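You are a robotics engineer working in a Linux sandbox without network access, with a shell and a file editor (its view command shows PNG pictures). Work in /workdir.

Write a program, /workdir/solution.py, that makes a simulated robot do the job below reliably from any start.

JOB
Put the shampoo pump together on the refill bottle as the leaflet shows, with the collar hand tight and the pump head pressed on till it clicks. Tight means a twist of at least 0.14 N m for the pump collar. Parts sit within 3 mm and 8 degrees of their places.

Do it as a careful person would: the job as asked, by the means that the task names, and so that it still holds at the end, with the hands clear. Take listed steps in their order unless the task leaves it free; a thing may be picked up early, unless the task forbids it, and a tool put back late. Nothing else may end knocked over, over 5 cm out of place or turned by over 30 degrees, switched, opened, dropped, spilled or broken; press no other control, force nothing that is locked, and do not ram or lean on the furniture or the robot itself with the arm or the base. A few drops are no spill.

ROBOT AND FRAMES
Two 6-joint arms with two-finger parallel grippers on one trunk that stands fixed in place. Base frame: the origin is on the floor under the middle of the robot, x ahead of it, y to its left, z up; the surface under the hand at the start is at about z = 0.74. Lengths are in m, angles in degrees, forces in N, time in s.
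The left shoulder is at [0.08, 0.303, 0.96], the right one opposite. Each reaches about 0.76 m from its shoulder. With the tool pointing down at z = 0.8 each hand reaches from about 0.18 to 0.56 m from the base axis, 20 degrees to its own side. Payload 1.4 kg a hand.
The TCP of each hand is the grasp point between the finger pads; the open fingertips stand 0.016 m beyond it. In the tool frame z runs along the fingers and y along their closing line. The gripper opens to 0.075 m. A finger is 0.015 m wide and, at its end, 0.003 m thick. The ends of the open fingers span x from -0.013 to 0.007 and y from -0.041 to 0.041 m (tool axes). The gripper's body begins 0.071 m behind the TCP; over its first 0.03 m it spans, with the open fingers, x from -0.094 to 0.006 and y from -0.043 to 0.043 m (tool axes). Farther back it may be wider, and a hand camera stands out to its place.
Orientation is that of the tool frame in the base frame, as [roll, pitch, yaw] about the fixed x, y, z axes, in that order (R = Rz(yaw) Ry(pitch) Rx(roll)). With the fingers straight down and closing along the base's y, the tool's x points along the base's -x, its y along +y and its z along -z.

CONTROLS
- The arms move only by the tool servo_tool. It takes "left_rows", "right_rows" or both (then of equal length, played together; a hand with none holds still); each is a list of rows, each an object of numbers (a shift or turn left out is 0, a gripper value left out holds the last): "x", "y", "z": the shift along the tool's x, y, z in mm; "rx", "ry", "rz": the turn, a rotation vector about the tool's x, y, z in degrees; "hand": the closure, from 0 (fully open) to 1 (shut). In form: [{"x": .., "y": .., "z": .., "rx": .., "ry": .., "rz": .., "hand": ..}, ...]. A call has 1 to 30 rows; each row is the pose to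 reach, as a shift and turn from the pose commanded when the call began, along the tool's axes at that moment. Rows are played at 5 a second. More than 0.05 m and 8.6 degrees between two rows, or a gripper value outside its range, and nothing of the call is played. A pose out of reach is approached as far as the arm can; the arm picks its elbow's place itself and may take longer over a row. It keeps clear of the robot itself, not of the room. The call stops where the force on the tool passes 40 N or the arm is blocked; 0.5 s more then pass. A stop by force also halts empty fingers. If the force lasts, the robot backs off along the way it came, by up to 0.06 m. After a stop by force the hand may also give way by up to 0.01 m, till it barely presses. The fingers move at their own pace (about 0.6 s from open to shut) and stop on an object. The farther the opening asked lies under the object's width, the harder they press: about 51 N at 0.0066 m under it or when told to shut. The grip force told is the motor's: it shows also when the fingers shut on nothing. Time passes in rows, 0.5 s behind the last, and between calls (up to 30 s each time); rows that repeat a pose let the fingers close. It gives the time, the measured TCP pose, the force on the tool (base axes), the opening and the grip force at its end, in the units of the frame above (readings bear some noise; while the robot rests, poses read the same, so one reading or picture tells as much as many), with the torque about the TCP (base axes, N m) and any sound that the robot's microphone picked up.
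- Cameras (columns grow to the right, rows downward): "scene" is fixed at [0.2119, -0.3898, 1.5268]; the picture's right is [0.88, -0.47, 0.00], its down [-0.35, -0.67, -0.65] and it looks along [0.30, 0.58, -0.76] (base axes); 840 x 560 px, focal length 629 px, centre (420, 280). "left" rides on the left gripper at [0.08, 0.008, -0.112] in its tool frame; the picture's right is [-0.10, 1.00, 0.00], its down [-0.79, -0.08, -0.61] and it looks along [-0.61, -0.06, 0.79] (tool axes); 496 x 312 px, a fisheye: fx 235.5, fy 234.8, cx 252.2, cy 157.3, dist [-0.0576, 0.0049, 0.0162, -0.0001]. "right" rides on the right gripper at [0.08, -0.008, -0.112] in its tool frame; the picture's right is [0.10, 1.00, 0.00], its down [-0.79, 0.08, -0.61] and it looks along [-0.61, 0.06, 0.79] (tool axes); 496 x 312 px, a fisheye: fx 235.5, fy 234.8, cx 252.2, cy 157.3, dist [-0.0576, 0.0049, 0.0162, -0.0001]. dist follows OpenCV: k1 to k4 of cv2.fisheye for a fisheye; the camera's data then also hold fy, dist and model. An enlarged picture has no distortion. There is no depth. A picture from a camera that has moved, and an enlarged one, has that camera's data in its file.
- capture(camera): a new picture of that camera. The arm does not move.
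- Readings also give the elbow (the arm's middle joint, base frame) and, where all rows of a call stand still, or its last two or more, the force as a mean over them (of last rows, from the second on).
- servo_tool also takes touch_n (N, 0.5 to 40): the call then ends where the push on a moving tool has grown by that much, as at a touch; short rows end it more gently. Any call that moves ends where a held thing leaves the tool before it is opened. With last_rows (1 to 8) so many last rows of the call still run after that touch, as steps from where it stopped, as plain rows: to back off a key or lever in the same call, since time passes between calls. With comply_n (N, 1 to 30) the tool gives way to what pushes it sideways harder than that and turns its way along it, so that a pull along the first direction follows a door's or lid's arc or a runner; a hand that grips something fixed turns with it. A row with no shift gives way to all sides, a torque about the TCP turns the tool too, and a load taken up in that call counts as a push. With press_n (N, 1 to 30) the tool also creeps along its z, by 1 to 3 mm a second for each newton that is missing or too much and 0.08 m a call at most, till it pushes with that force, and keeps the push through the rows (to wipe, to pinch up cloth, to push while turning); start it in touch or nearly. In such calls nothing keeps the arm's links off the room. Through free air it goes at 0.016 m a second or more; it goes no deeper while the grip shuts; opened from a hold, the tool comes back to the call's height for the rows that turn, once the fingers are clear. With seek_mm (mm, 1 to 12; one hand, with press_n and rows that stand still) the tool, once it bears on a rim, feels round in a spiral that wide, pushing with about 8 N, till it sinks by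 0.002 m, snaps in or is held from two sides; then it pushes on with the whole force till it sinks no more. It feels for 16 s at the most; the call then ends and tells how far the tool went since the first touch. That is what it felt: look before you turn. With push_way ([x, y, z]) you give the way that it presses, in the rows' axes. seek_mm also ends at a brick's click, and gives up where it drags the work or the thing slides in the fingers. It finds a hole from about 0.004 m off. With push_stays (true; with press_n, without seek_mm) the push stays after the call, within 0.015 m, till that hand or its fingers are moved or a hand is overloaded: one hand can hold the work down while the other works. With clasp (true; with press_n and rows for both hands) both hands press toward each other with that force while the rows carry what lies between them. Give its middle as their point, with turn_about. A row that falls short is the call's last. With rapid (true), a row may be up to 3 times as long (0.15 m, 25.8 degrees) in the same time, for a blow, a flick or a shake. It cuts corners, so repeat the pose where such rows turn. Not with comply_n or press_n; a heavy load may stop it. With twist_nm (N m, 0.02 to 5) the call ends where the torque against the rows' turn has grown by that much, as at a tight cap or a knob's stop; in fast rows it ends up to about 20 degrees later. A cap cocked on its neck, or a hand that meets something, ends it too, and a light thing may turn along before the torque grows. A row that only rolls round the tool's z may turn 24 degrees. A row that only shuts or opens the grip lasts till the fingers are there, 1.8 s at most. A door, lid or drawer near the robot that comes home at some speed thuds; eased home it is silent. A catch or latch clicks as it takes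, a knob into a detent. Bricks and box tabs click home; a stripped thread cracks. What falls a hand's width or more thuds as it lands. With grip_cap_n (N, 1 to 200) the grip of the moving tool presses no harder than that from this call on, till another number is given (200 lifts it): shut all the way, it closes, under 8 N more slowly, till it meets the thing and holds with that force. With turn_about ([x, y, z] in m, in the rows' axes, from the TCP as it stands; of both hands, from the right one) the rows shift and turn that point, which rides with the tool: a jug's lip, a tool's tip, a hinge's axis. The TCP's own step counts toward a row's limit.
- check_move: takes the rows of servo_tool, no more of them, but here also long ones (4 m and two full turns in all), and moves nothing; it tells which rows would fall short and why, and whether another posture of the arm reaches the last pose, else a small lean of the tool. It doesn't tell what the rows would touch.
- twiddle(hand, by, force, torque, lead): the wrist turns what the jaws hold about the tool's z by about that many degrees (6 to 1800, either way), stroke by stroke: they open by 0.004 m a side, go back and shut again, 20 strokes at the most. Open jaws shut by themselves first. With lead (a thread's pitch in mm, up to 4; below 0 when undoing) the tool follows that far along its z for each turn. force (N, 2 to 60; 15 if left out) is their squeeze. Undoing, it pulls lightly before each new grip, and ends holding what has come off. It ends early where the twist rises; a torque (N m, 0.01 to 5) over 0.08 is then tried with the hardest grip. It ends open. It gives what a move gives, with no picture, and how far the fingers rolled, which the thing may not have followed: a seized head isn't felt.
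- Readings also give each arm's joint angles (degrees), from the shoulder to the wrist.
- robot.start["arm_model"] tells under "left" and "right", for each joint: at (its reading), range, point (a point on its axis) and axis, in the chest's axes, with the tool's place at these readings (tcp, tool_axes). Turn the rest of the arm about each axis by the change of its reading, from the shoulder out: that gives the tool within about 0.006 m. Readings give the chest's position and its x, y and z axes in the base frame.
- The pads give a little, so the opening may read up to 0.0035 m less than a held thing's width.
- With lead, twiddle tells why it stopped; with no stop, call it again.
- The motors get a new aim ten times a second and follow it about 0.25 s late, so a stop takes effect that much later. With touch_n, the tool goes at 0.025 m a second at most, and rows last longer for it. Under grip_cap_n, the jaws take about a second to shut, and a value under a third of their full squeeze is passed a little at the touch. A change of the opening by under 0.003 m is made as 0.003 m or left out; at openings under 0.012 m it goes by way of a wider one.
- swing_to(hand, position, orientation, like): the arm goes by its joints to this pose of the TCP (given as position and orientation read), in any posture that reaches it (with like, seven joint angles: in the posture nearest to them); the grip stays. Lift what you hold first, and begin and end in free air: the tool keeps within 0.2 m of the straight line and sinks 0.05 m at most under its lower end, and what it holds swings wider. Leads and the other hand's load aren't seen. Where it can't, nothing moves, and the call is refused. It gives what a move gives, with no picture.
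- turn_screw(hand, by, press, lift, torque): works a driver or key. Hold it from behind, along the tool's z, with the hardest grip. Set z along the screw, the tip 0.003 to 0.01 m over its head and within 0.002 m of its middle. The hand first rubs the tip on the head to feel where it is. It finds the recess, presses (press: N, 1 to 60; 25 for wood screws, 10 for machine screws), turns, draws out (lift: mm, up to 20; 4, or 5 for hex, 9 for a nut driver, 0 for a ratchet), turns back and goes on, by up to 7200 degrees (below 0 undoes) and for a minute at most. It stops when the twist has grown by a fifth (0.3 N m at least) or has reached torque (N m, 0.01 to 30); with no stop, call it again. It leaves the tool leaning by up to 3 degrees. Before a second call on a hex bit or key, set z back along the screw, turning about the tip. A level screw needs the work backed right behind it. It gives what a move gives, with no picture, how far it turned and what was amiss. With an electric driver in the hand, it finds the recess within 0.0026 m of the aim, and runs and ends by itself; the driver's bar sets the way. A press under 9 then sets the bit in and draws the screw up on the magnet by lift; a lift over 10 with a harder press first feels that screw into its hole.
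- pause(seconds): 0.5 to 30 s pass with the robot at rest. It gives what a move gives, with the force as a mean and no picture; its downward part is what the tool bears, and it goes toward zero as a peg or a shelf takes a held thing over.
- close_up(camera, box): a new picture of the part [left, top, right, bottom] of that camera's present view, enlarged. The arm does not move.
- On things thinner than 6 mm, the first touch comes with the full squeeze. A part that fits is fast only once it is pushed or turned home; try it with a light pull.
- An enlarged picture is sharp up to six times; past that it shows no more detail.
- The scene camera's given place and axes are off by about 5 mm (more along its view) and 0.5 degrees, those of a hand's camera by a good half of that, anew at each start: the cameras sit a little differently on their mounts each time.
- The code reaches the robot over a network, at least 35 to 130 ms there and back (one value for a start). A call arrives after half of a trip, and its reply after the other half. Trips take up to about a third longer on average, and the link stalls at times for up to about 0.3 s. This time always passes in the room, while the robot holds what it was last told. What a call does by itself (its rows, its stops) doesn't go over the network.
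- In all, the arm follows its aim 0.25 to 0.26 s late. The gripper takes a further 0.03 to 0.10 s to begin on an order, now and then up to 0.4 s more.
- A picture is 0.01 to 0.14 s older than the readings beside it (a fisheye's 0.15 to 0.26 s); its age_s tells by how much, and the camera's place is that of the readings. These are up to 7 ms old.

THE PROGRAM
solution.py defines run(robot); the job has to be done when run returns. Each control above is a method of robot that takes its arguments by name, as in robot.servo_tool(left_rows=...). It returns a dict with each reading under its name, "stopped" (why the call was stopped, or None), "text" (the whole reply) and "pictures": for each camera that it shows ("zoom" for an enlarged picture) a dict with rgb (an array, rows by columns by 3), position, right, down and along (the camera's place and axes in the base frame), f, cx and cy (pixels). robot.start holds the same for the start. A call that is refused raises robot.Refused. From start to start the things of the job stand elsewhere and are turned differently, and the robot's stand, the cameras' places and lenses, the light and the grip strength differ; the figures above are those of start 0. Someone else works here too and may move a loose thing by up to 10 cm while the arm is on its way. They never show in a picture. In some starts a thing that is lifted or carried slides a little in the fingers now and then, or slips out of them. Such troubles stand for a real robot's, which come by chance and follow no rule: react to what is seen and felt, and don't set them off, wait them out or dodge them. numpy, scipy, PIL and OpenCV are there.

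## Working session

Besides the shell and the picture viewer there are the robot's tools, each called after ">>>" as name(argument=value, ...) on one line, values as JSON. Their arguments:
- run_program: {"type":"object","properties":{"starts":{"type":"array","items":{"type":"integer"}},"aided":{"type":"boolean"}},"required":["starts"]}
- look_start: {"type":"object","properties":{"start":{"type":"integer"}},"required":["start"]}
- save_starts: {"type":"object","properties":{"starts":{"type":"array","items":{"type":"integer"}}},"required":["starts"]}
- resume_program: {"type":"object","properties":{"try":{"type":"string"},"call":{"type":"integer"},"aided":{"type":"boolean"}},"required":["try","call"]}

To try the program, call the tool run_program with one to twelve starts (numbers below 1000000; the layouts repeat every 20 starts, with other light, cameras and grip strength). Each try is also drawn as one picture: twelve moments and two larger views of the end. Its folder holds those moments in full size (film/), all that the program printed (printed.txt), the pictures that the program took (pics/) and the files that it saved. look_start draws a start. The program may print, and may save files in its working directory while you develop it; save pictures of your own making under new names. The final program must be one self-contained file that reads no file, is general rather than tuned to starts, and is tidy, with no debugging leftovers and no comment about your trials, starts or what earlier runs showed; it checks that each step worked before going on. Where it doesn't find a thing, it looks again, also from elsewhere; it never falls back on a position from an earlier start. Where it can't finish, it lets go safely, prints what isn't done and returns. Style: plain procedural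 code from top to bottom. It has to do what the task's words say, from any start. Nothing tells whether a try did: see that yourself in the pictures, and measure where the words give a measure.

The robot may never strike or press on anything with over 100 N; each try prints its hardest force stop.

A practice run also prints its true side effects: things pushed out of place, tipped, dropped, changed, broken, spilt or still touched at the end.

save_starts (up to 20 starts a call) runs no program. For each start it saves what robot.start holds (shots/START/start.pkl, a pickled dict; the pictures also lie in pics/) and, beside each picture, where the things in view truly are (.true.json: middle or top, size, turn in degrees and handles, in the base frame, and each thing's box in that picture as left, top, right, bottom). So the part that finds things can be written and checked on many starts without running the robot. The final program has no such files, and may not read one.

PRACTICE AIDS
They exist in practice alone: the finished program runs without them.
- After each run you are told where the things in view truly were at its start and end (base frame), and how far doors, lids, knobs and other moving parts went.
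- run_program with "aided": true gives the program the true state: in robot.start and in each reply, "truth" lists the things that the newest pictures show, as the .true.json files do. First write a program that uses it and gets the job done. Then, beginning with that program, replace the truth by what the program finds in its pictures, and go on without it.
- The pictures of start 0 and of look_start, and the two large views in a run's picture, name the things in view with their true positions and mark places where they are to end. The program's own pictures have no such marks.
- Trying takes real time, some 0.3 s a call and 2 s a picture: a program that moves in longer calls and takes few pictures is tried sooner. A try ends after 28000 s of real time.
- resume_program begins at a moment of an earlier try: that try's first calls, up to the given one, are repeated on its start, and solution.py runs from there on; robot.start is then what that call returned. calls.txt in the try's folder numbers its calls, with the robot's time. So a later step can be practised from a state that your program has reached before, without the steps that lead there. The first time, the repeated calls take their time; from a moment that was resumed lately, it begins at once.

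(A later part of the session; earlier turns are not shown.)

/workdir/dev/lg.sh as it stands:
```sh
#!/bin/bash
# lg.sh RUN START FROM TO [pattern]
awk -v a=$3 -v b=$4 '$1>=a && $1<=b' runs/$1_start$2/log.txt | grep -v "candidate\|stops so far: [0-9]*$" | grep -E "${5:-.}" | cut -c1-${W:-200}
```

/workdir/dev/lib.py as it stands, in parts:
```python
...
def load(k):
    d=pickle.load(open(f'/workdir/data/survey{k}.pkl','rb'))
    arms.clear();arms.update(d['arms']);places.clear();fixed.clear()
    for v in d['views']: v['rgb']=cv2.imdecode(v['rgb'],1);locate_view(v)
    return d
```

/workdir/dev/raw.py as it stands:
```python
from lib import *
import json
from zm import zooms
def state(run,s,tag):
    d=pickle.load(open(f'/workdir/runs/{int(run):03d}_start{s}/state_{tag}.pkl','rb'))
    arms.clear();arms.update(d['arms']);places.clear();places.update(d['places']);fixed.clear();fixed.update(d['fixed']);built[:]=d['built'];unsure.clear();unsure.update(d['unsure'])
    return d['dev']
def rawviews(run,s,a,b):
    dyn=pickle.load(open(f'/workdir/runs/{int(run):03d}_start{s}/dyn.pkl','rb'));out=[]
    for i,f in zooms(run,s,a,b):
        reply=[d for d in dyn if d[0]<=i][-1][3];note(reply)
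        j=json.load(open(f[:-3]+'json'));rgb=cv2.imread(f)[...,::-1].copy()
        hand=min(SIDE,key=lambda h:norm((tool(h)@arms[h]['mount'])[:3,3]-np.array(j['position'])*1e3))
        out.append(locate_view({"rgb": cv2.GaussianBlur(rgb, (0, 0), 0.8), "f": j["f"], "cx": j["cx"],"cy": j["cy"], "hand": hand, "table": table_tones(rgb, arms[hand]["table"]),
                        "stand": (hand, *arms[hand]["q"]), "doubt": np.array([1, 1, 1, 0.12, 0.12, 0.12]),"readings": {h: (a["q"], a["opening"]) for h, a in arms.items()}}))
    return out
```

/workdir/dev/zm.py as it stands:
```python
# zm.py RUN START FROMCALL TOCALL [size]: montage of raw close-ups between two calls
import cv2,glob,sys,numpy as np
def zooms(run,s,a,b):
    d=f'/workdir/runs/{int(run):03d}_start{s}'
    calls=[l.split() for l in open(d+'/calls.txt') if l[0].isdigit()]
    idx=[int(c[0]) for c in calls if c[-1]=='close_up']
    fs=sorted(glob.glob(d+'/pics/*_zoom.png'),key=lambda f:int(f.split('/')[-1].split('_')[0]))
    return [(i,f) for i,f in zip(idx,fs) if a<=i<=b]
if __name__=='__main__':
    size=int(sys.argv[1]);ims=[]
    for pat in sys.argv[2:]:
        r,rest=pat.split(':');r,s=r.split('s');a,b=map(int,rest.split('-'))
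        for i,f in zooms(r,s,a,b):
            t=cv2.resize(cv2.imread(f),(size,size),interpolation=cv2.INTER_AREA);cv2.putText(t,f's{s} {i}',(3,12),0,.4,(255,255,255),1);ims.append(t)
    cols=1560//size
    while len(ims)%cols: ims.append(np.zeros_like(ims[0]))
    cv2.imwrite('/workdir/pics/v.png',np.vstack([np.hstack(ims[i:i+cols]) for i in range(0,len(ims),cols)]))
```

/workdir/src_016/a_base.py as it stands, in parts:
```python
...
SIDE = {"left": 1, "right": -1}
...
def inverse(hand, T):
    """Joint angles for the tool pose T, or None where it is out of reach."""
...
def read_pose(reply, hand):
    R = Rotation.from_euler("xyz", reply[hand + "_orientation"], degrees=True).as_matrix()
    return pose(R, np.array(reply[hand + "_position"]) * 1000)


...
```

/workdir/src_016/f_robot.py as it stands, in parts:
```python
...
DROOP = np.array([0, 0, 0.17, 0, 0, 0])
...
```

```bash
cd /workdir; W=210 dev/lg.sh 016 43 569 590 "miss|creep|compare"; echo; W=210 dev/lg.sh 016 44 520 544 "miss|creep|compare"; echo;  W=150 dev/lg.sh 016 58 310 385 "miss|creep|lowered|TRUTH collar"
```

```text
569 984s compare head {bottle: 0.82, piston: 0.92, head: 0.71} [ 1.27 -3.46 -0.15  0.11  0.32  0.  ] [ 2.3  -3.23 -0.91  0.04  0.25 -0.  ] [ 0.26  0.13  0.08 -1.07 -0.43  0.87] cam [ 1.24 -4.91 -0.66]
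569 984s   miss [ 4.67 -1.37] over 16.17 tilt 1.96
572 986s compare head {bottle: 0.80, piston: 0.90, head: 0.66} [ 0.89  0.93 -0.38  0.01  0.13 -0.  ] [ 0.9   0.67 -1.01 -0.14  0.09  0.  ] [-0.12 -0.25 -0.14 -0.15 -0.02  0.42] cam [ 1.99 -4.1  -0.98]
572 986s   miss [-0.86  2.69] over 8.60 tilt 0.50
572 986s     creep [3, 4] [-0.86  2.69] [-1.59 -0.07]
573 988s     creep [3, 4] [ 5.27 -4.11] [-1.18 -0.01]
574 989s     creep [3, 4] [ 2.43 -2.15] [-1.84 -0.09]
575 990s     creep [3, 4] [-0.9  -0.77] [-1.83 -0.03]
578 991s compare head {bottle: 0.82, piston: 0.84, head: 0.65} [-0.53  0.6  -0.14  0.01  0.09  0.  ] [-0.31  0.47 -0.44  0.34 -0.24 -0.  ] [ 0.11  0.23  0.04 -0.07 -0.26 -0.09] cam [ 1.88 -3.86 -0.75]
578 991s   miss [-2.16 -0.13] over 6.04 tilt 0.81
578 991s     creep [3, 4] [-2.16 -0.13] [-1.47 -0.51]
579 993s     creep [3, 4] [ 5.18 -4.25] [-1.05 -0.66]
580 994s     creep [3, 4] [ 3.26 -2.41] [-2.09 -0.63]
581 995s     creep [3, 4] [-1.48  1.3 ] [-1.52 -0.62]
584 996s compare head {bottle: 0.74, piston: 0.95, head: 0.66} [-0.17 -0.6   0.22  0.05  0.1   0.  ] [ 0.38 -0.3  -0.45 -0.03 -0.12 -0.  ] [-0.02 -0.04 -0.05  0.23 -0.14 -0.03] cam [ 1.76 -4.15 -0.8 ]
584 996s   miss [ 5.88 -4.57] over 4.42 tilt 2.04
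587 998s compare head {bottle: 0.78, piston: 0.89, head: 0.66} [0.19 0.18 0.11 0.02 0.1  0.  ] [ 0.23  0.1  -0.45 -0.04  0.13  0.  ] [-0.01 -0.03  0.04 -0.12  0.07  0.02] cam [ 1.94 -4.03 -0.63]
587 998s   miss [-0.51  0.45] over 7.47 tilt 0.56
590 1001s compare head {bottle: 0.79, piston: 0.91, head: 0.67} [-0.79 -0.2  -0.27  0.02  0.15  0.  ] [ 0.26 -0.38  0.01  0.93 -0.18 -0.  ] [ 0.17  0.27  0.18  0.11 -0.02  0.  ] cam [ 1.38 -4.27 -0.9 ]

520 910s compare head {bottle: 0.77, piston: 0.89, head: 0.68} [-0.76  3.1  -1.87 -0.12  0.13 -0.  ] [-1.32  3.51 -2.51 -0.27  0.71 -0.  ] [ 0.21  0.07  1.04 -0.69 -0.15  1.32] cam [-0.88  1.18 -0.59]
520 910s   miss [-0.94  2.14] over 19.31 tilt 3.50
523 912s compare head {bottle: 0.75, piston: 0.90, head: 0.69} [ 0.49  0.43  0.45 -0.05  0.06 -0.  ] [ 0.7   0.54 -0.17 -0.08 -0.03  0.  ] [ 0.01  0.17 -0.34 -0.08  0.27  0.09] cam [-0.64  1.87 -0.26]
523 912s   miss [-1.11 -0.62] over 6.82 tilt 0.69
523 912s     creep [3, 4] [-1.11 -0.62] [-1.56 -0.51]
524 914s     creep [3, 4] [5.63 4.26] [-0.92 -0.32]
525 915s     creep [3, 4] [2.98 3.12] [-1.69  0.21]
526 916s     creep [3, 4] [-0.01 -0.38] [-1.65 -0.3 ]
529 917s compare head {bottle: 0.78, piston: 0.94, head: 0.72} [ 0.1  -0.72 -0.33 -0.07  0.05 -0.  ] [ 0.3  -0.5  -0.94  0.07 -0.13 -0.  ] [ 0.01  0.12  0.08  0.08 -0.01  0.01] cam [-0.42  1.35 -0.69]
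529 917s   miss [2.37 2.5 ] over 6.46 tilt 1.35
529 917s     creep [3, 4] [2.37 2.5 ] [-0.43  0.08]
530 919s     creep [3, 4] [2.46 2.39] [-1.16  0.08]
531 920s     creep [3, 4] [0.58 0.96] [-1.49  0.07]
532 921s     creep [3, 4] [0.99 0.57] [-1.72 -0.38]
535 922s compare head {bottle: 0.76, piston: 0.92, head: 0.70} [ 0.22  0.03  0.17 -0.05  0.06 -0.  ] [ 0.25  0.02 -0.4  -0.14  0.19  0.  ] [-0.01 -0.07 -0.07 -0.06 -0.07  0.04] cam [-0.16  1.64 -0.29]
535 922s   miss [-1.23 -1.11] over 7.20 tilt 0.30
535 922s     creep [3, 4] [-1.23 -1.11] [-1.25 -0.18]
536 924s     creep [3, 4] [3.09 2.05] [-0.41 -0.3 ]
537 925s     creep [3, 4] [2.17 2.44] [-0.96  0.27]
538 926s     creep [3, 4] [0.62 0.98] [-1.28 -0.27]
541 927s compare head {bottle: 0.75, piston: 0.89, head: 0.70} [-0.4   0.04  0.21 -0.06  0.05  0.  ] [-0.39  0.32 -0.38  0.13  0.08 -0.  ] [ 0.06  0.13 -0.06 -0.01  0.1   0.01] cam [-0.46  1.93 -0.11]
541 927s   miss [0.44 0.75] over 6.74 tilt 0.78
544 930s compare head {bottle: 0.77, piston: 0.95, head: 0.72} [-0.31 -0.97 -0.95 -0.12  0.1   0.  ] [ 0.21 -0.72 -0.01 -1.22  0.34  0.  ] [ 0.09 -0.04  0.1   0.14 -0.52  0.11] cam [-0.09  1.05 -0.99]

310 474s   lowered to <[ -0.9   2.8 137.3] z[-0.01 -0.02  1.  ] y-165> off [-0.11 -0.51] [-0.90, 0.20, -0.60]
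310 474s    TRUTH collar [383.  -1. 895.] tilt 1 yaw 12.00 z [137. 174.] age 0 
312 474s   miss [2.35 3.6 ] over 8.26 tilt 2.63
315 477s   miss [-1.13  0.31] over 6.58 tilt 0.18
315 477s     creep [3, 4] [-1.13  0.31] [-0.48  0.55]
316 479s     creep [3, 4] [ 1.53 -0.2 ] [ 0.42 -0.25]
317 480s     creep [3, 4] [0.96 0.16] [-0.54  0.37]
318 481s     creep [3, 4] [0.46 0.56] [-0.71  0.57]
321 482s   miss [-0.8  -0.92] over 6.58 tilt 0.47
321 482s     creep [3, 4] [-0.8  -0.92] [-0.42  0.48]
322 484s     creep [3, 4] [0.67 0.35] [0.34 0.49]
323 484s     creep [3, 4] [0.45 0.07] [-0.43  0.41]
324 486s     creep [3, 4] [0.35 0.17] [-0.51  0.5 ]
327 486s   miss [-0.41 -0.54] over 6.09 tilt 0.45
330 489s   lowered to <[ -0.3  -2.3 131.2] z[0.   0.01 1.  ] y-165> off [1.78 1.32] [-3.20, -1.90, 1.80]
330 489s    TRUTH collar [386.   3. 889.] tilt 1 yaw 11.00 z [131. 167.] age 0 
333 492s   miss [-1.89 -1.03] over 3.54 tilt 0.79
336 494s   miss [ 0.24 -0.01] over 7.44 tilt 0.34
339 497s   lowered to <[  2.4   0.2 129. ] z[-0.01 -0.01  1.  ] y-165> off [-1.72  1.52] [-0.40, -0.60, 0.90]
339 497s    TRUTH collar [383.   3. 887.] tilt 0 yaw 11.00 z [129. 165.] age 0 
342 499s   miss [ 2.38 -1.14] over 3.30 tilt 0.54
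345 501s   miss [-1.96 -1.19] over 3.55 tilt 2.62
348 503s   miss [2.46 1.22] over 10.96 tilt 2.53
348 503s     creep [3, 4] [2.46 1.22] [ 0.46 -0.57]
349 505s     creep [3, 4] [-1.77 -0.48] [-0.04  0.49]
350 506s     creep [3, 4] [0.38 0.72] [-0.18 -0.2 ]
351 507s     creep [3, 4] [-1.2  -0.93] [-0.03 -0.46]
354 508s   miss [1.28 0.57] over 10.93 tilt 2.84
354 508s     creep [3, 4] [1.28 0.57] [ 0.02 -0.24]
355 509s     creep [3, 4] [0.42 0.07] [-0.49  0.29]
356 510s     creep [3, 4] [ 0.42 -0.03] [-0.58  0.29]
357 511s     creep [3, 4] [ 0.2  -0.24] [-0.47  0.39]
360 512s   miss [ 0.28 -0.13] over 11.03 tilt 2.57
363 515s   lowered to <[ -0.3  -2.9 130.8] z[-0.04 -0.02  1.  ] y-165> off [2.61 1.63] [-2.00, -1.80, 3.00]
363 515s    TRUTH collar [387.   3. 889.] tilt 2 yaw 12.00 z [129. 168.] age 0 
366 518s   miss [-3.08 -0.71] over 3.27 tilt 2.59
369 520s   miss [-0.55  2.33] over 6.84 tilt 0.36
369 520s     creep [3, 4] [-0.55  2.33] [-0.46  0.75]
370 521s     creep [3, 4] [ 1.8  -0.76] [-0.61 -0.45]
371 522s     creep [3, 4] [-0.12 -0.76] [-0.27  0.57]
372 523s     creep [3, 4] [0.06 0.09] [0.17 0.35]
374 523s   miss [-0.27 -0.02] over 7.08 tilt 0.37
377 526s   lowered to <[  0.3   2.  123.8] z[-0.   -0.01  1.  ] y-165> off [-1.61 -1.17] [-0.70, -2.10, -0.30]
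377 526s    TRUTH collar [382.   0. 882.] tilt 0 yaw 11.00 z [124. 159.] age 0 
380 529s   lowered to <[  0.5   0.2 117.4] z[-0. -0.  1.] y-165> off [-0.44  0.24] [1.50, 1.40, 4.50]
380 529s    TRUTH collar [383.   1. 875.] tilt 0 yaw 11.00 z [117. 153.] age 0 
385 533s    TRUTH collar [383.   1. 875.] tilt 0 yaw 11.00 z [117. 153.] age 0 err [1.46 0.03 0.74] tilt 0.16 
```

```bash
cd /workdir/dev; cat > w7.py <<'E'
from raw import *
for s in (43,44,57,50,52):
    dev=state(16,s,'put_on_the_collar')
    dyn=pickle.load(open(f'/workdir/runs/016_start{s}/dyn.pkl','rb'))
    print(s,'swings',[d[0] for d in dyn if d[1]=='swing_to'])
    for hand in SIDE:
        rows=[];last=None
        for d in dyn:
            cmd=d[2][hand]
            if cmd is None or (last is not None and abs(cmd-last).max()<3): continue
            last=cmd;q=inverse(hand,read_pose(d[3],hand))
            if q is not None: rows.append((d[0],*(cmd+DROOP-q)))
        rows=np.array(rows)
        for a in range(0,650,100):
            r=rows[(rows[:,0]>=a)&(rows[:,0]<a+100)]
            if len(r)>2: print('  ',hand,a,len(r),np.median(r[:,1:],0))
E
python3 w7.py
```

```text
43 swings [1, 2, 135, 136, 155, 156, 391, 399, 404, 409, 417, 422, 427, 435, 440, 445, 453, 458, 463, 471, 476, 481, 489, 494, 499, 507, 512, 517, 525, 533, 620, 621]
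   left 0 20 [ 0.03  0.19  0.08 -0.21  0.26  0.01]
   left 100 36 [ 0.15  0.37  0.39  0.13 -0.24 -0.06]
   left 200 24 [ 0.07  0.64  0.09 -0.01  0.26  0.03]
   left 300 10 [ 0.03  0.58  0.29  0.13  0.55 -0.07]
   left 500 13 [-0.35  0.06  1.39 -1.06 -0.65 -0.27]
   left 600 5 [-0.18 -0.62  0.98 -0.3  -0.09  0.14]
   right 0 12 [-0.04  0.13 -0.01 -0.04 -0.13  0.18]
   right 100 7 [ 0.27  0.53 -0.34 -0.11 -0.34  0.01]
   right 200 6 [-0.01 -0.11  0.59 -0.04  0.26 -0.06]
   right 300 22 [ 0.14  0.31  0.43 -0.2  -0.25  0.01]
   right 400 34 [ 0.29  0.55  0.75 -0.07  0.36  0.07]
   right 500 20 [ 0.23  0.35  0.12 -0.09 -0.11 -0.19]
44 swings [1, 2, 384, 392, 397, 402, 410, 415, 420, 428, 433, 438, 446, 451, 456, 464, 469, 474, 482, 490, 594, 595]
   left 0 20 [ 0.19 -0.12 -0.04 -0.16  0.15  0.17]
   left 100 31 [ 0.   -0.2   0.08  0.04  0.12 -0.03]
   left 200 24 [-0.    0.5   0.19  0.27  0.03 -0.25]
   left 300 9 [0.13 0.72 0.37 0.03 0.1  0.31]
   left 400 34 [ 0.26 -0.25  0.39 -0.07  0.1   0.17]
   left 500 7 [ 0.21  0.27 -0.07 -0.1  -0.26  0.1 ]
   right 0 12 [ 0.08  0.19  0.1   0.02 -0.15  0.14]
   right 100 10 [-0.05  0.51 -0.29  0.17 -0.43 -0.07]
   right 200 12 [ 0.06 -0.05  0.37 -0.05 -0.28  0.01]
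   right 300 19 [0.09 0.65 0.1  0.03 0.22 0.18]
   right 500 13 [ 0.02  0.28  1.27 -0.84 -0.19  0.25]
57 swings [1, 2, 197, 198, 395, 403, 408, 413, 421, 426, 431, 439, 444, 449, 457, 462, 467, 475, 480, 485, 493, 498, 503, 511, 519, 640, 641]
   left 0 20 [ 0.03  0.09  0.25 -0.15  0.14  0.  ]
   left 100 30 [ 0.09  0.53 -0.01 -0.13 -0.26 -0.18]
   left 200 21 [ 0.03  0.51  0.31  0.08 -0.21 -0.15]
   left 300 9 [-0.06  0.68  0.21 -0.23 -0.58  0.02]
   left 500 7 [ 0.07  0.52  1.16 -0.59  0.24 -0.3 ]
   right 0 12 [ 0.06 -0.14 -0.05 -0.08 -0.2   0.1 ]
   right 100 6 [-0.02 -0.16  0.32 -0.12 -0.05 -0.18]
   right 300 23 [-0.08  0.39  0.41 -0.08 -0.19 -0.05]
   right 400 34 [0.25 0.59 1.04 0.25 0.33 0.  ]
   right 500 24 [ 0.15  0.55  0.09  0.07  0.1  -0.03]
   right 600 4 [-0.07  0.65 -0.47  0.31  0.09  0.11]
50 swings [1, 2, 333, 337, 358, 365, 366, 388, 397, 404, 411, 421, 428, 435, 445, 450, 458, 482, 483, 542, 548, 549]
   left 0 20 [ 0.12 -0.43  0.07 -0.23  0.36  0.15]
   left 100 29 [ 0.08 -0.22  0.23  0.13  0.    0.28]
   left 200 12 [-0.01 -0.43  0.09  0.06 -0.04  0.12]
   left 300 20 [ 0.13  0.58 -0.19  0.23  0.34 -0.09]
   left 400 10 [-0.   -0.25  0.62 -0.43 -0.11  0.31]
   left 500 13 [0.14 0.63 0.48 0.16 0.2  0.  ]
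   right 0 12 [ 0.07  0.23 -0.06  0.04 -0.07  0.23]
   right 100 5 [ 0.25  0.47  0.3  -0.13 -0.77  0.4 ]
   right 200 21 [ 0.23  0.57  0.42 -0.11  0.28  0.27]
   right 300 23 [ 0.16  0.3   0.38 -0.09  0.05  0.02]
   right 400 28 [-0.07  0.09  0.54  0.11  0.24 -0.14]
   right 500 29 [-0.15  0.55 -0.23  0.24 -0.26 -0.06]
   right 600 8 [-0.26  0.81 -0.48  0.45 -0.02 -0.37]
52 swings [1, 2, 313, 317, 337, 345, 350, 355, 363, 368, 373, 381, 386, 391, 399, 404, 409, 417, 422, 427, 435, 440, 445, 453, 461, 485, 486, 509, 510, 533, 534]
   left 0 20 [ 0.07  0.16  0.13 -0.13  0.36 -0.02]
   left 100 27 [ 0.15  0.38  0.15 -0.04 -0.12  0.05]
   left 200 9 [ 0.22 -0.58  0.38  0.25 -0.    0.25]
   left 300 9 [ 0.19  0.45  0.12  0.02 -0.48  0.12]
   left 400 13 [ 0.11  0.58  0.02  0.22 -0.03 -0.3 ]
   left 500 18 [ 0.31  0.57  0.13  0.35  0.02 -0.14]
   right 0 12 [-0.   -0.06  0.   -0.15 -0.09  0.1 ]
   right 100 6 [-0.01  0.    0.04  0.07  0.    0.02]
   right 200 18 [ 0.13  0.64  0.36 -0.22  0.25  0.15]
   right 300 31 [ 0.18  0.52  0.13  0.23 -0.08 -0.11]
   right 400 30 [ 0.19  0.63  0.2   0.2   0.02 -0.13]
   right 500 13 [ 0.19  0.59 -0.3  -0.2  -0.    0.35]
```

```bash
cd /workdir; sed -n 56,192p src/i_find.py; sed -n 228,253p src/i_find.py; cat dev/fake.py
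```

```text
    """Enter the two boards in places: pale rectangles in a plan of the table that is made from all the views."""
    cell = 2.5
    grid, plan, _ = plan_view(views, [-5, -3.2, 1], WORKSPACE, cell, TABLE + 5, around())
    plan = plan.clip(-0.3, 0.5)
    yaws, scores = np.arange(-134, -45, 1.5), []
    for yaw in yaws:
        score = 0
        for side, (length, away) in enumerate([(75, 82), (82, 75)] * 2):
            u, v, _ = at(rz(-yaw - 90 * side), np.mgrid[-48:49, -48:49, :1].reshape(3, -1).T * cell).T
            step = (abs(v) < length) * (away - u) * np.exp(-((away - u) / 6) ** 2)
            score += np.sqrt(cv2.filter2D(plan, -1, step.reshape(97, 97) / abs(step).sum()).clip(0))
        scores.append(score)
    scores, found = np.array(scores), []
    for _ in BOARDS:
        k, i, j = np.unravel_index(scores.argmax(), scores.shape)
        found.append(shift(*grid[:, i, j], TABLE) @ rz(yaws[k]))
        log("  board", found[-1], yaws[k], scores.max())  # DEBUG
        scores[:, norm(np.moveaxis(grid, 0, -1) - grid[:, i, j]) < 150] = 0
    log("  next", scores.max())  # DEBUG
    for name, T in zip(BOARDS, sorted(found, key=lambda T: -T[1, 3])):
        poses, _, _ = fit(best_views(views, name, T, 12), {name: guess(name, T, (4, 1, 0.01, 2))}, around())
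        places[name] = poses[name]


def probes(body, inner, outer, count=140):
    """Points near the body's surface, at signed distances between inner and outer."""
    corners = np.vstack(body["pieces"])
    points = np.random.default_rng(0).uniform(corners.min(0) - outer - 1, corners.max(0) + outer + 1, (20000, 3))
    d = distance(body, points)
    return points[(d > inner) & (d < outer)][:count]


def glints(views, others, region):
    """Poses for the ball, with scores: small cool patches that have warm wood all round them."""
    ring = (abs(norm(np.moveaxis(np.mgrid[-7:8, -7:8], 0, -1)) - 6) < 0.6).astype(np.uint8)
    found = []
    for floor in (TABLE, TABLE + 8):
        grid, cool, count = plan_view(views, [-1, 1, 0], region + [[-12], [12]], 1.5, floor + 8.5, others)
        score = (cv2.blur(cool, (4, 4)) - cv2.dilate(cool, ring)) * (count > 1)
        peaks = np.argwhere(score == cv2.dilate(score, np.ones((15, 15))))
        found += [(shift(*grid[:, i, j], floor), score[i, j]) for i, j in peaks]
    return sorted(found, key=lambda item: -item[1])[:4]


def candidates(views, name, others, region):
    """For each way in which a thing may rest, the poses that best fill the space that has its colour, with scores."""
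    body, rng = LOOKS[name], np.random.default_rng(0)
    cell, top = (5, 870) if name == "bottle" else (3, 806)
    low = np.r_[region[0], TABLE - 4]
    grid = np.mgrid[tuple(slice(a, b, cell) for a, b in zip(low, [*region[1], top]))].astype(np.float32)
    points = grid.reshape(3, -1).T
    volume = presence(views, body, points, others)
    odds = np.maximum(volume.astype(float) - 0.2, 1e-3) ** 3
    volume = np.pad(volume.reshape(grid.shape[1:]), 1)
    inside, outside = probes(body, -2, -0.4) - body["middle"], probes(body, 3, 7) - body["middle"]
    hull = np.vstack(BODIES[name]["pieces"])
    hull = hull[ConvexHull(hull).vertices] - body["middle"]
    weights = np.r_[np.full(len(inside), 1 / len(inside)), np.full(len(outside), -0.8 / len(outside))]

    def rested(angles, p):
        R = Rotation.from_euler("zyz", angles, degrees=True).as_matrix()
        below = (R[:, 2] @ hull.T).min(1)
        p[:, 2] = np.clip(p[:, 2] + below, TABLE - 3, TABLE + (0 if name == "bottle" else 9)) - below
        index = (np.vstack([inside, outside]) @ R.mT + (p[:, None] - low)) / cell + 1
        return angles, p, map_coordinates(volume, index.transpose(2, 0, 1), order=1) @ weights

    found = []
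    for least, most in STANCES[name]:
        limits = np.array([[-999, least, -999], [999, most, 999]])
        angles = rng.uniform(*limits, (1500, 3))
        p = points[rng.choice(len(points), len(angles), p=odds / odds.sum())] - Rotation.from_euler(
            "zyz", angles, degrees=True).apply(inside[rng.integers(len(inside), size=len(angles))])
        angles, p, score = rested(angles, p)
        for size in np.geomspace(1, 0.1, 30):
            turns = rng.normal(size=p.shape) * size * min(700 / body["radius"], 25)
            trial = rested(np.clip(angles + turns, *limits), p + rng.normal(size=p.shape) * size * (2 + body["radius"] / 8))
            better = trial[2] > score
            angles[better], p[better], score[better] = (values[better] for values in trial)
            keep = np.argsort(-score)[:max(int(0.88 * len(score)), 120)]
            angles, p, score = angles[keep], p[keep], score[keep]
        best = []
        for (spin, tilt, yaw), middle, value in zip(angles, p, score):
            T = shift(*middle) @ rz(yaw) @ ry(tilt) @ rz(spin) @ shift(*-body["middle"])
            if len(best) < 2 and all(apart(name, T, other) > body["radius"] for other, _ in best):
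                best.append((T, value))
        found += best
    return [(T, value) for T, value in found if value > 0.75 * max(value for _, value in found)]


def apart(name, A, B):
    """How far two poses of a thing differ, leaving out what its symmetry hides."""
    body = BODIES[name]
    ends = body["middle"] + body["radius"] * np.array([UP, -UP] + [[1, 0, 0]] * (name == "head"))
    turned = norm(at(A, ends[::-1]) - at(B, ends)).max() if name == "spring" else np.inf
    return min(norm(at(A, ends) - at(B, ends)).max(), turned)


def around(*skipped):
    """The bodies that stand about, with their poses, leaving out the named ones; with the bottle, all on it."""
    skipped += tuple(built) * ("bottle" in skipped)
    return [(BODIES[name], T, 1.0) for name, T in places.items() if name not in skipped] + list(fixed.values())


def best_views(views, name, T, count):
    """The views that show most of a thing, and largest."""
    worth = []
    for view in views:
        points = visible_edges(view, LOOKS[name], T, [*view["hands"], *around(name)])[0]
        worth.append(len(points) * min(view["f"], 500) / norm(T[:3, 3] - view["T"][:3, 3]) ** 1.5)
    return [views[i] for i in np.argsort(worth)[::-1][:count] if worth[i]]


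def guess(name, T, doubt, *skipped):
    """A guess for fit that may be off by so many mm and degrees, across and along the vertical.

    On the bottle ride the parts that show there, leaving out the named ones.
    """
    across, high, tilt, yaw = doubt
    frame = shift(*at(T, LOOKS[name]["middle"]))
    riders = [(BODIES[part], inv(places["bottle"]) @ places[part]) for part in built[1:]
              if name == "bottle" and part not in ("ball", "spring", *skipped)]
    return dict(LOOKS[name], riders=riders), T, frame, np.array([across, across, high, tilt, tilt, yaw], float)


def find(views, name, region=WORKSPACE):
    """Search the views for a thing. Returns its likeliest pose and the share of its edges that they bear out."""
    others = around(name, *BOARDS) + [(POST, places[BOARDS[0]], 1)]
    doubt = {"bottle": (5, 3, 0.3, 0.01), "ball": (3, 3, 0.01, 0.01), "spring": (4, 3, 0.01, 12)}.get(name, (4, 3, 12, 12))
    results = [(0, None, 0)]
    for T, score in glints(views, others, region) if name == "ball" else candidates(views, name, others, region):
        if score > 0.05:
            poses, support, _ = fit(best_views(views, name, T, 8), {name: guess(name, T, doubt)}, around(name))
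            log("  candidate", name, T, score, poses[name], support[name])  # DEBUG
            results.append((support[name] ** 2 * score, poses[name], support[name]))
    return max(results, key=lambda result: result[0])[1:]




def headroom(name, T):
    """How far a thing at T is above what it would rest on."""
    points = at(T, BODIES[name]["edges"][:, 0])
    boards = [distance(LOOKS[board], at(inv(places[board]), points)).min() for board in BOARDS]
    return min(points[:, 2].min() - TABLE, *boards)


def level():
    """Tilt and lift the calibrated frame till the things rest on the table and the boards. Returns that change."""
    things, middle, x = [name for name in places if name not in BOARDS], shift(500, 50, TABLE), np.zeros(3)
    for board in BOARDS:
        places[board][2, 3] = TABLE
    levers = np.array([[1, places[name][1, 3] - 50, 500 - places[name][0, 3]] for name in things]) * [1, RAD, RAD]
    for width in (4, 2, 1, 1):
        change = moved(np.eye(4), middle, np.r_[0, 0, x, 0])
        error = np.array([headroom(name, change @ places[name]) for name in things])
        weighted = levers.T / (1 + (error / width) ** 2) ** 2
        x = np.linalg.solve(weighted @ levers + np.diag([0.02, 2, 2]), weighted @ (levers @ x - error))
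    log("level", x, dict(zip(things, error)))  # DEBUG
    for arm in arms.values():
        arm["base"] = change @ arm["base"]
    for name in things:
        places[name] = change @ places[name]
    return change
"""Dry run of solution.py on a kinematic robot with perfect perception: python3 fake.py START"""
import os,sys,pickle,numpy as np
k=sys.argv[1];os.makedirs(f'/tmp/fake_start{k}',exist_ok=True);os.chdir(f'/tmp/fake_start{k}');open('log.txt','w')
exec(compile(open('/workdir/solution.py').read(),'/workdir/solution.py','exec'))
class Fake:
    class Refused(Exception): pass
    def __init__(s):
        s.start=pickle.load(open(f'/workdir/shots/{k}/start.pkl','rb'));s.T={h:read_pose(s.start,h) for h in SIDE};s.w={h:75 for h in SIDE};s.t=0
        s.truth=list(pickle.load(open(f'/workdir/data/survey{k}.pkl','rb'))['truth'].values())
    def reply(s):
        r={'heard':'snap','stopped':None,'text':'','time':s.t,'truth':s.truth}
        for h,T in s.T.items():
            r.update({h+'_position':T[:3,3]/1e3,h+'_orientation':Rotation.from_matrix(T[:3,:3]).as_euler('xyz',degrees=True),h+'_grip_width':s.w[h]/1e3,h+'_force':[0,0,0],h+'_mean force':[0,0,0],h+'_finger_force':0,h+'_wrist_torque':[0,0,0]})
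        return r
    def servo_tool(s,**k):
        for h in SIDE:
            T0=last=s.T[h];rows=k.get(h+'_rows',[]);assert len(rows)<=30
            for r in rows:
                T=T0@pose(rot([r.get(a,0) for a in('rx','ry','rz')]),[r.get(a,0) for a in 'xyz']);g=gap(last,T);assert norm(g[:3])<50 and norm(g[3:])<8.6,g;last=T
                if 'hand' in r: s.w[h]=75*(1-r['hand']) if r['hand']<1 or 'grip_cap_n' not in k else s.width
            s.T[h]=last
        s.t+=.7+.2*max(len(k.get(h+'_rows',[])) for h in SIDE);return s.reply()
    def swing_to(s,**k): return s.reply()
    def twiddle(s,**k): return s.reply()
    def pause(s,**k): return s.reply()
    def close_up(s,**k): s.t+=.1;DEV['pics']=DEV.get('pics',0)+1;return {'pictures':{'zoom':{'rgb':np.full((496,496,3),100,np.uint8),'f':900,'cx':248,'cy':248}}}
R=Fake();PLAY*=0;DROOP*=0;STIFFNESS*=1e3
def find(views,name,*a,**kw): return places[name],1.
def fit(views,g,*a,**kw): return {n:x[1] for n,x in g.items()},{n:1. for n in g},{}
def fit_hard(views,g,others,name,*a):
    r=fit(views,g)
    if 'spring' in g and 'spring' in places and 'bottle' in g: r[1]['spring']=0
    return r[0],r[1],{v['stand']:v['T'] for v in views}
def label_yaw(v,T): return DEV['truth']['refill bottle']['yaw'],1
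def report(*a): pass
_checkpoint=checkpoint
def checkpoint(t): _checkpoint(t);log('CHECK',t,'cpu',time.process_time())
def survey(robot):
    cached(robot)
    if START==4: places['barrel']=pickle.load(open('/workdir/data/bak/found4.pkl','rb'))[0]['barrel']
_reach,_stroke=reach,stroke
def reach(robot,name,grasp,*a,**kw): R.width=grasp.width;return _reach(robot,name,grasp,*a,**kw)
def stroke(robot,hand,a,b):
    R.width=45.8;_stroke(robot,hand,a,b);d=min((a-b)/120,places['collar'][2,3]-TABLE-TIGHT);places['collar']=raised(places['collar'],-d);return d<.1
_jaws=jaws
def jaws(robot,hand,o,f=0):
    if f and arms[hand]['holds']: R.width=arms[hand]['width']
    return _jaws(robot,hand,o,f)
run(R);print(k,'sim',R.t,'calls',DEV['calls'],'pics',DEV.get('pics'),'cpu',time.process_time(),flush=True)
```

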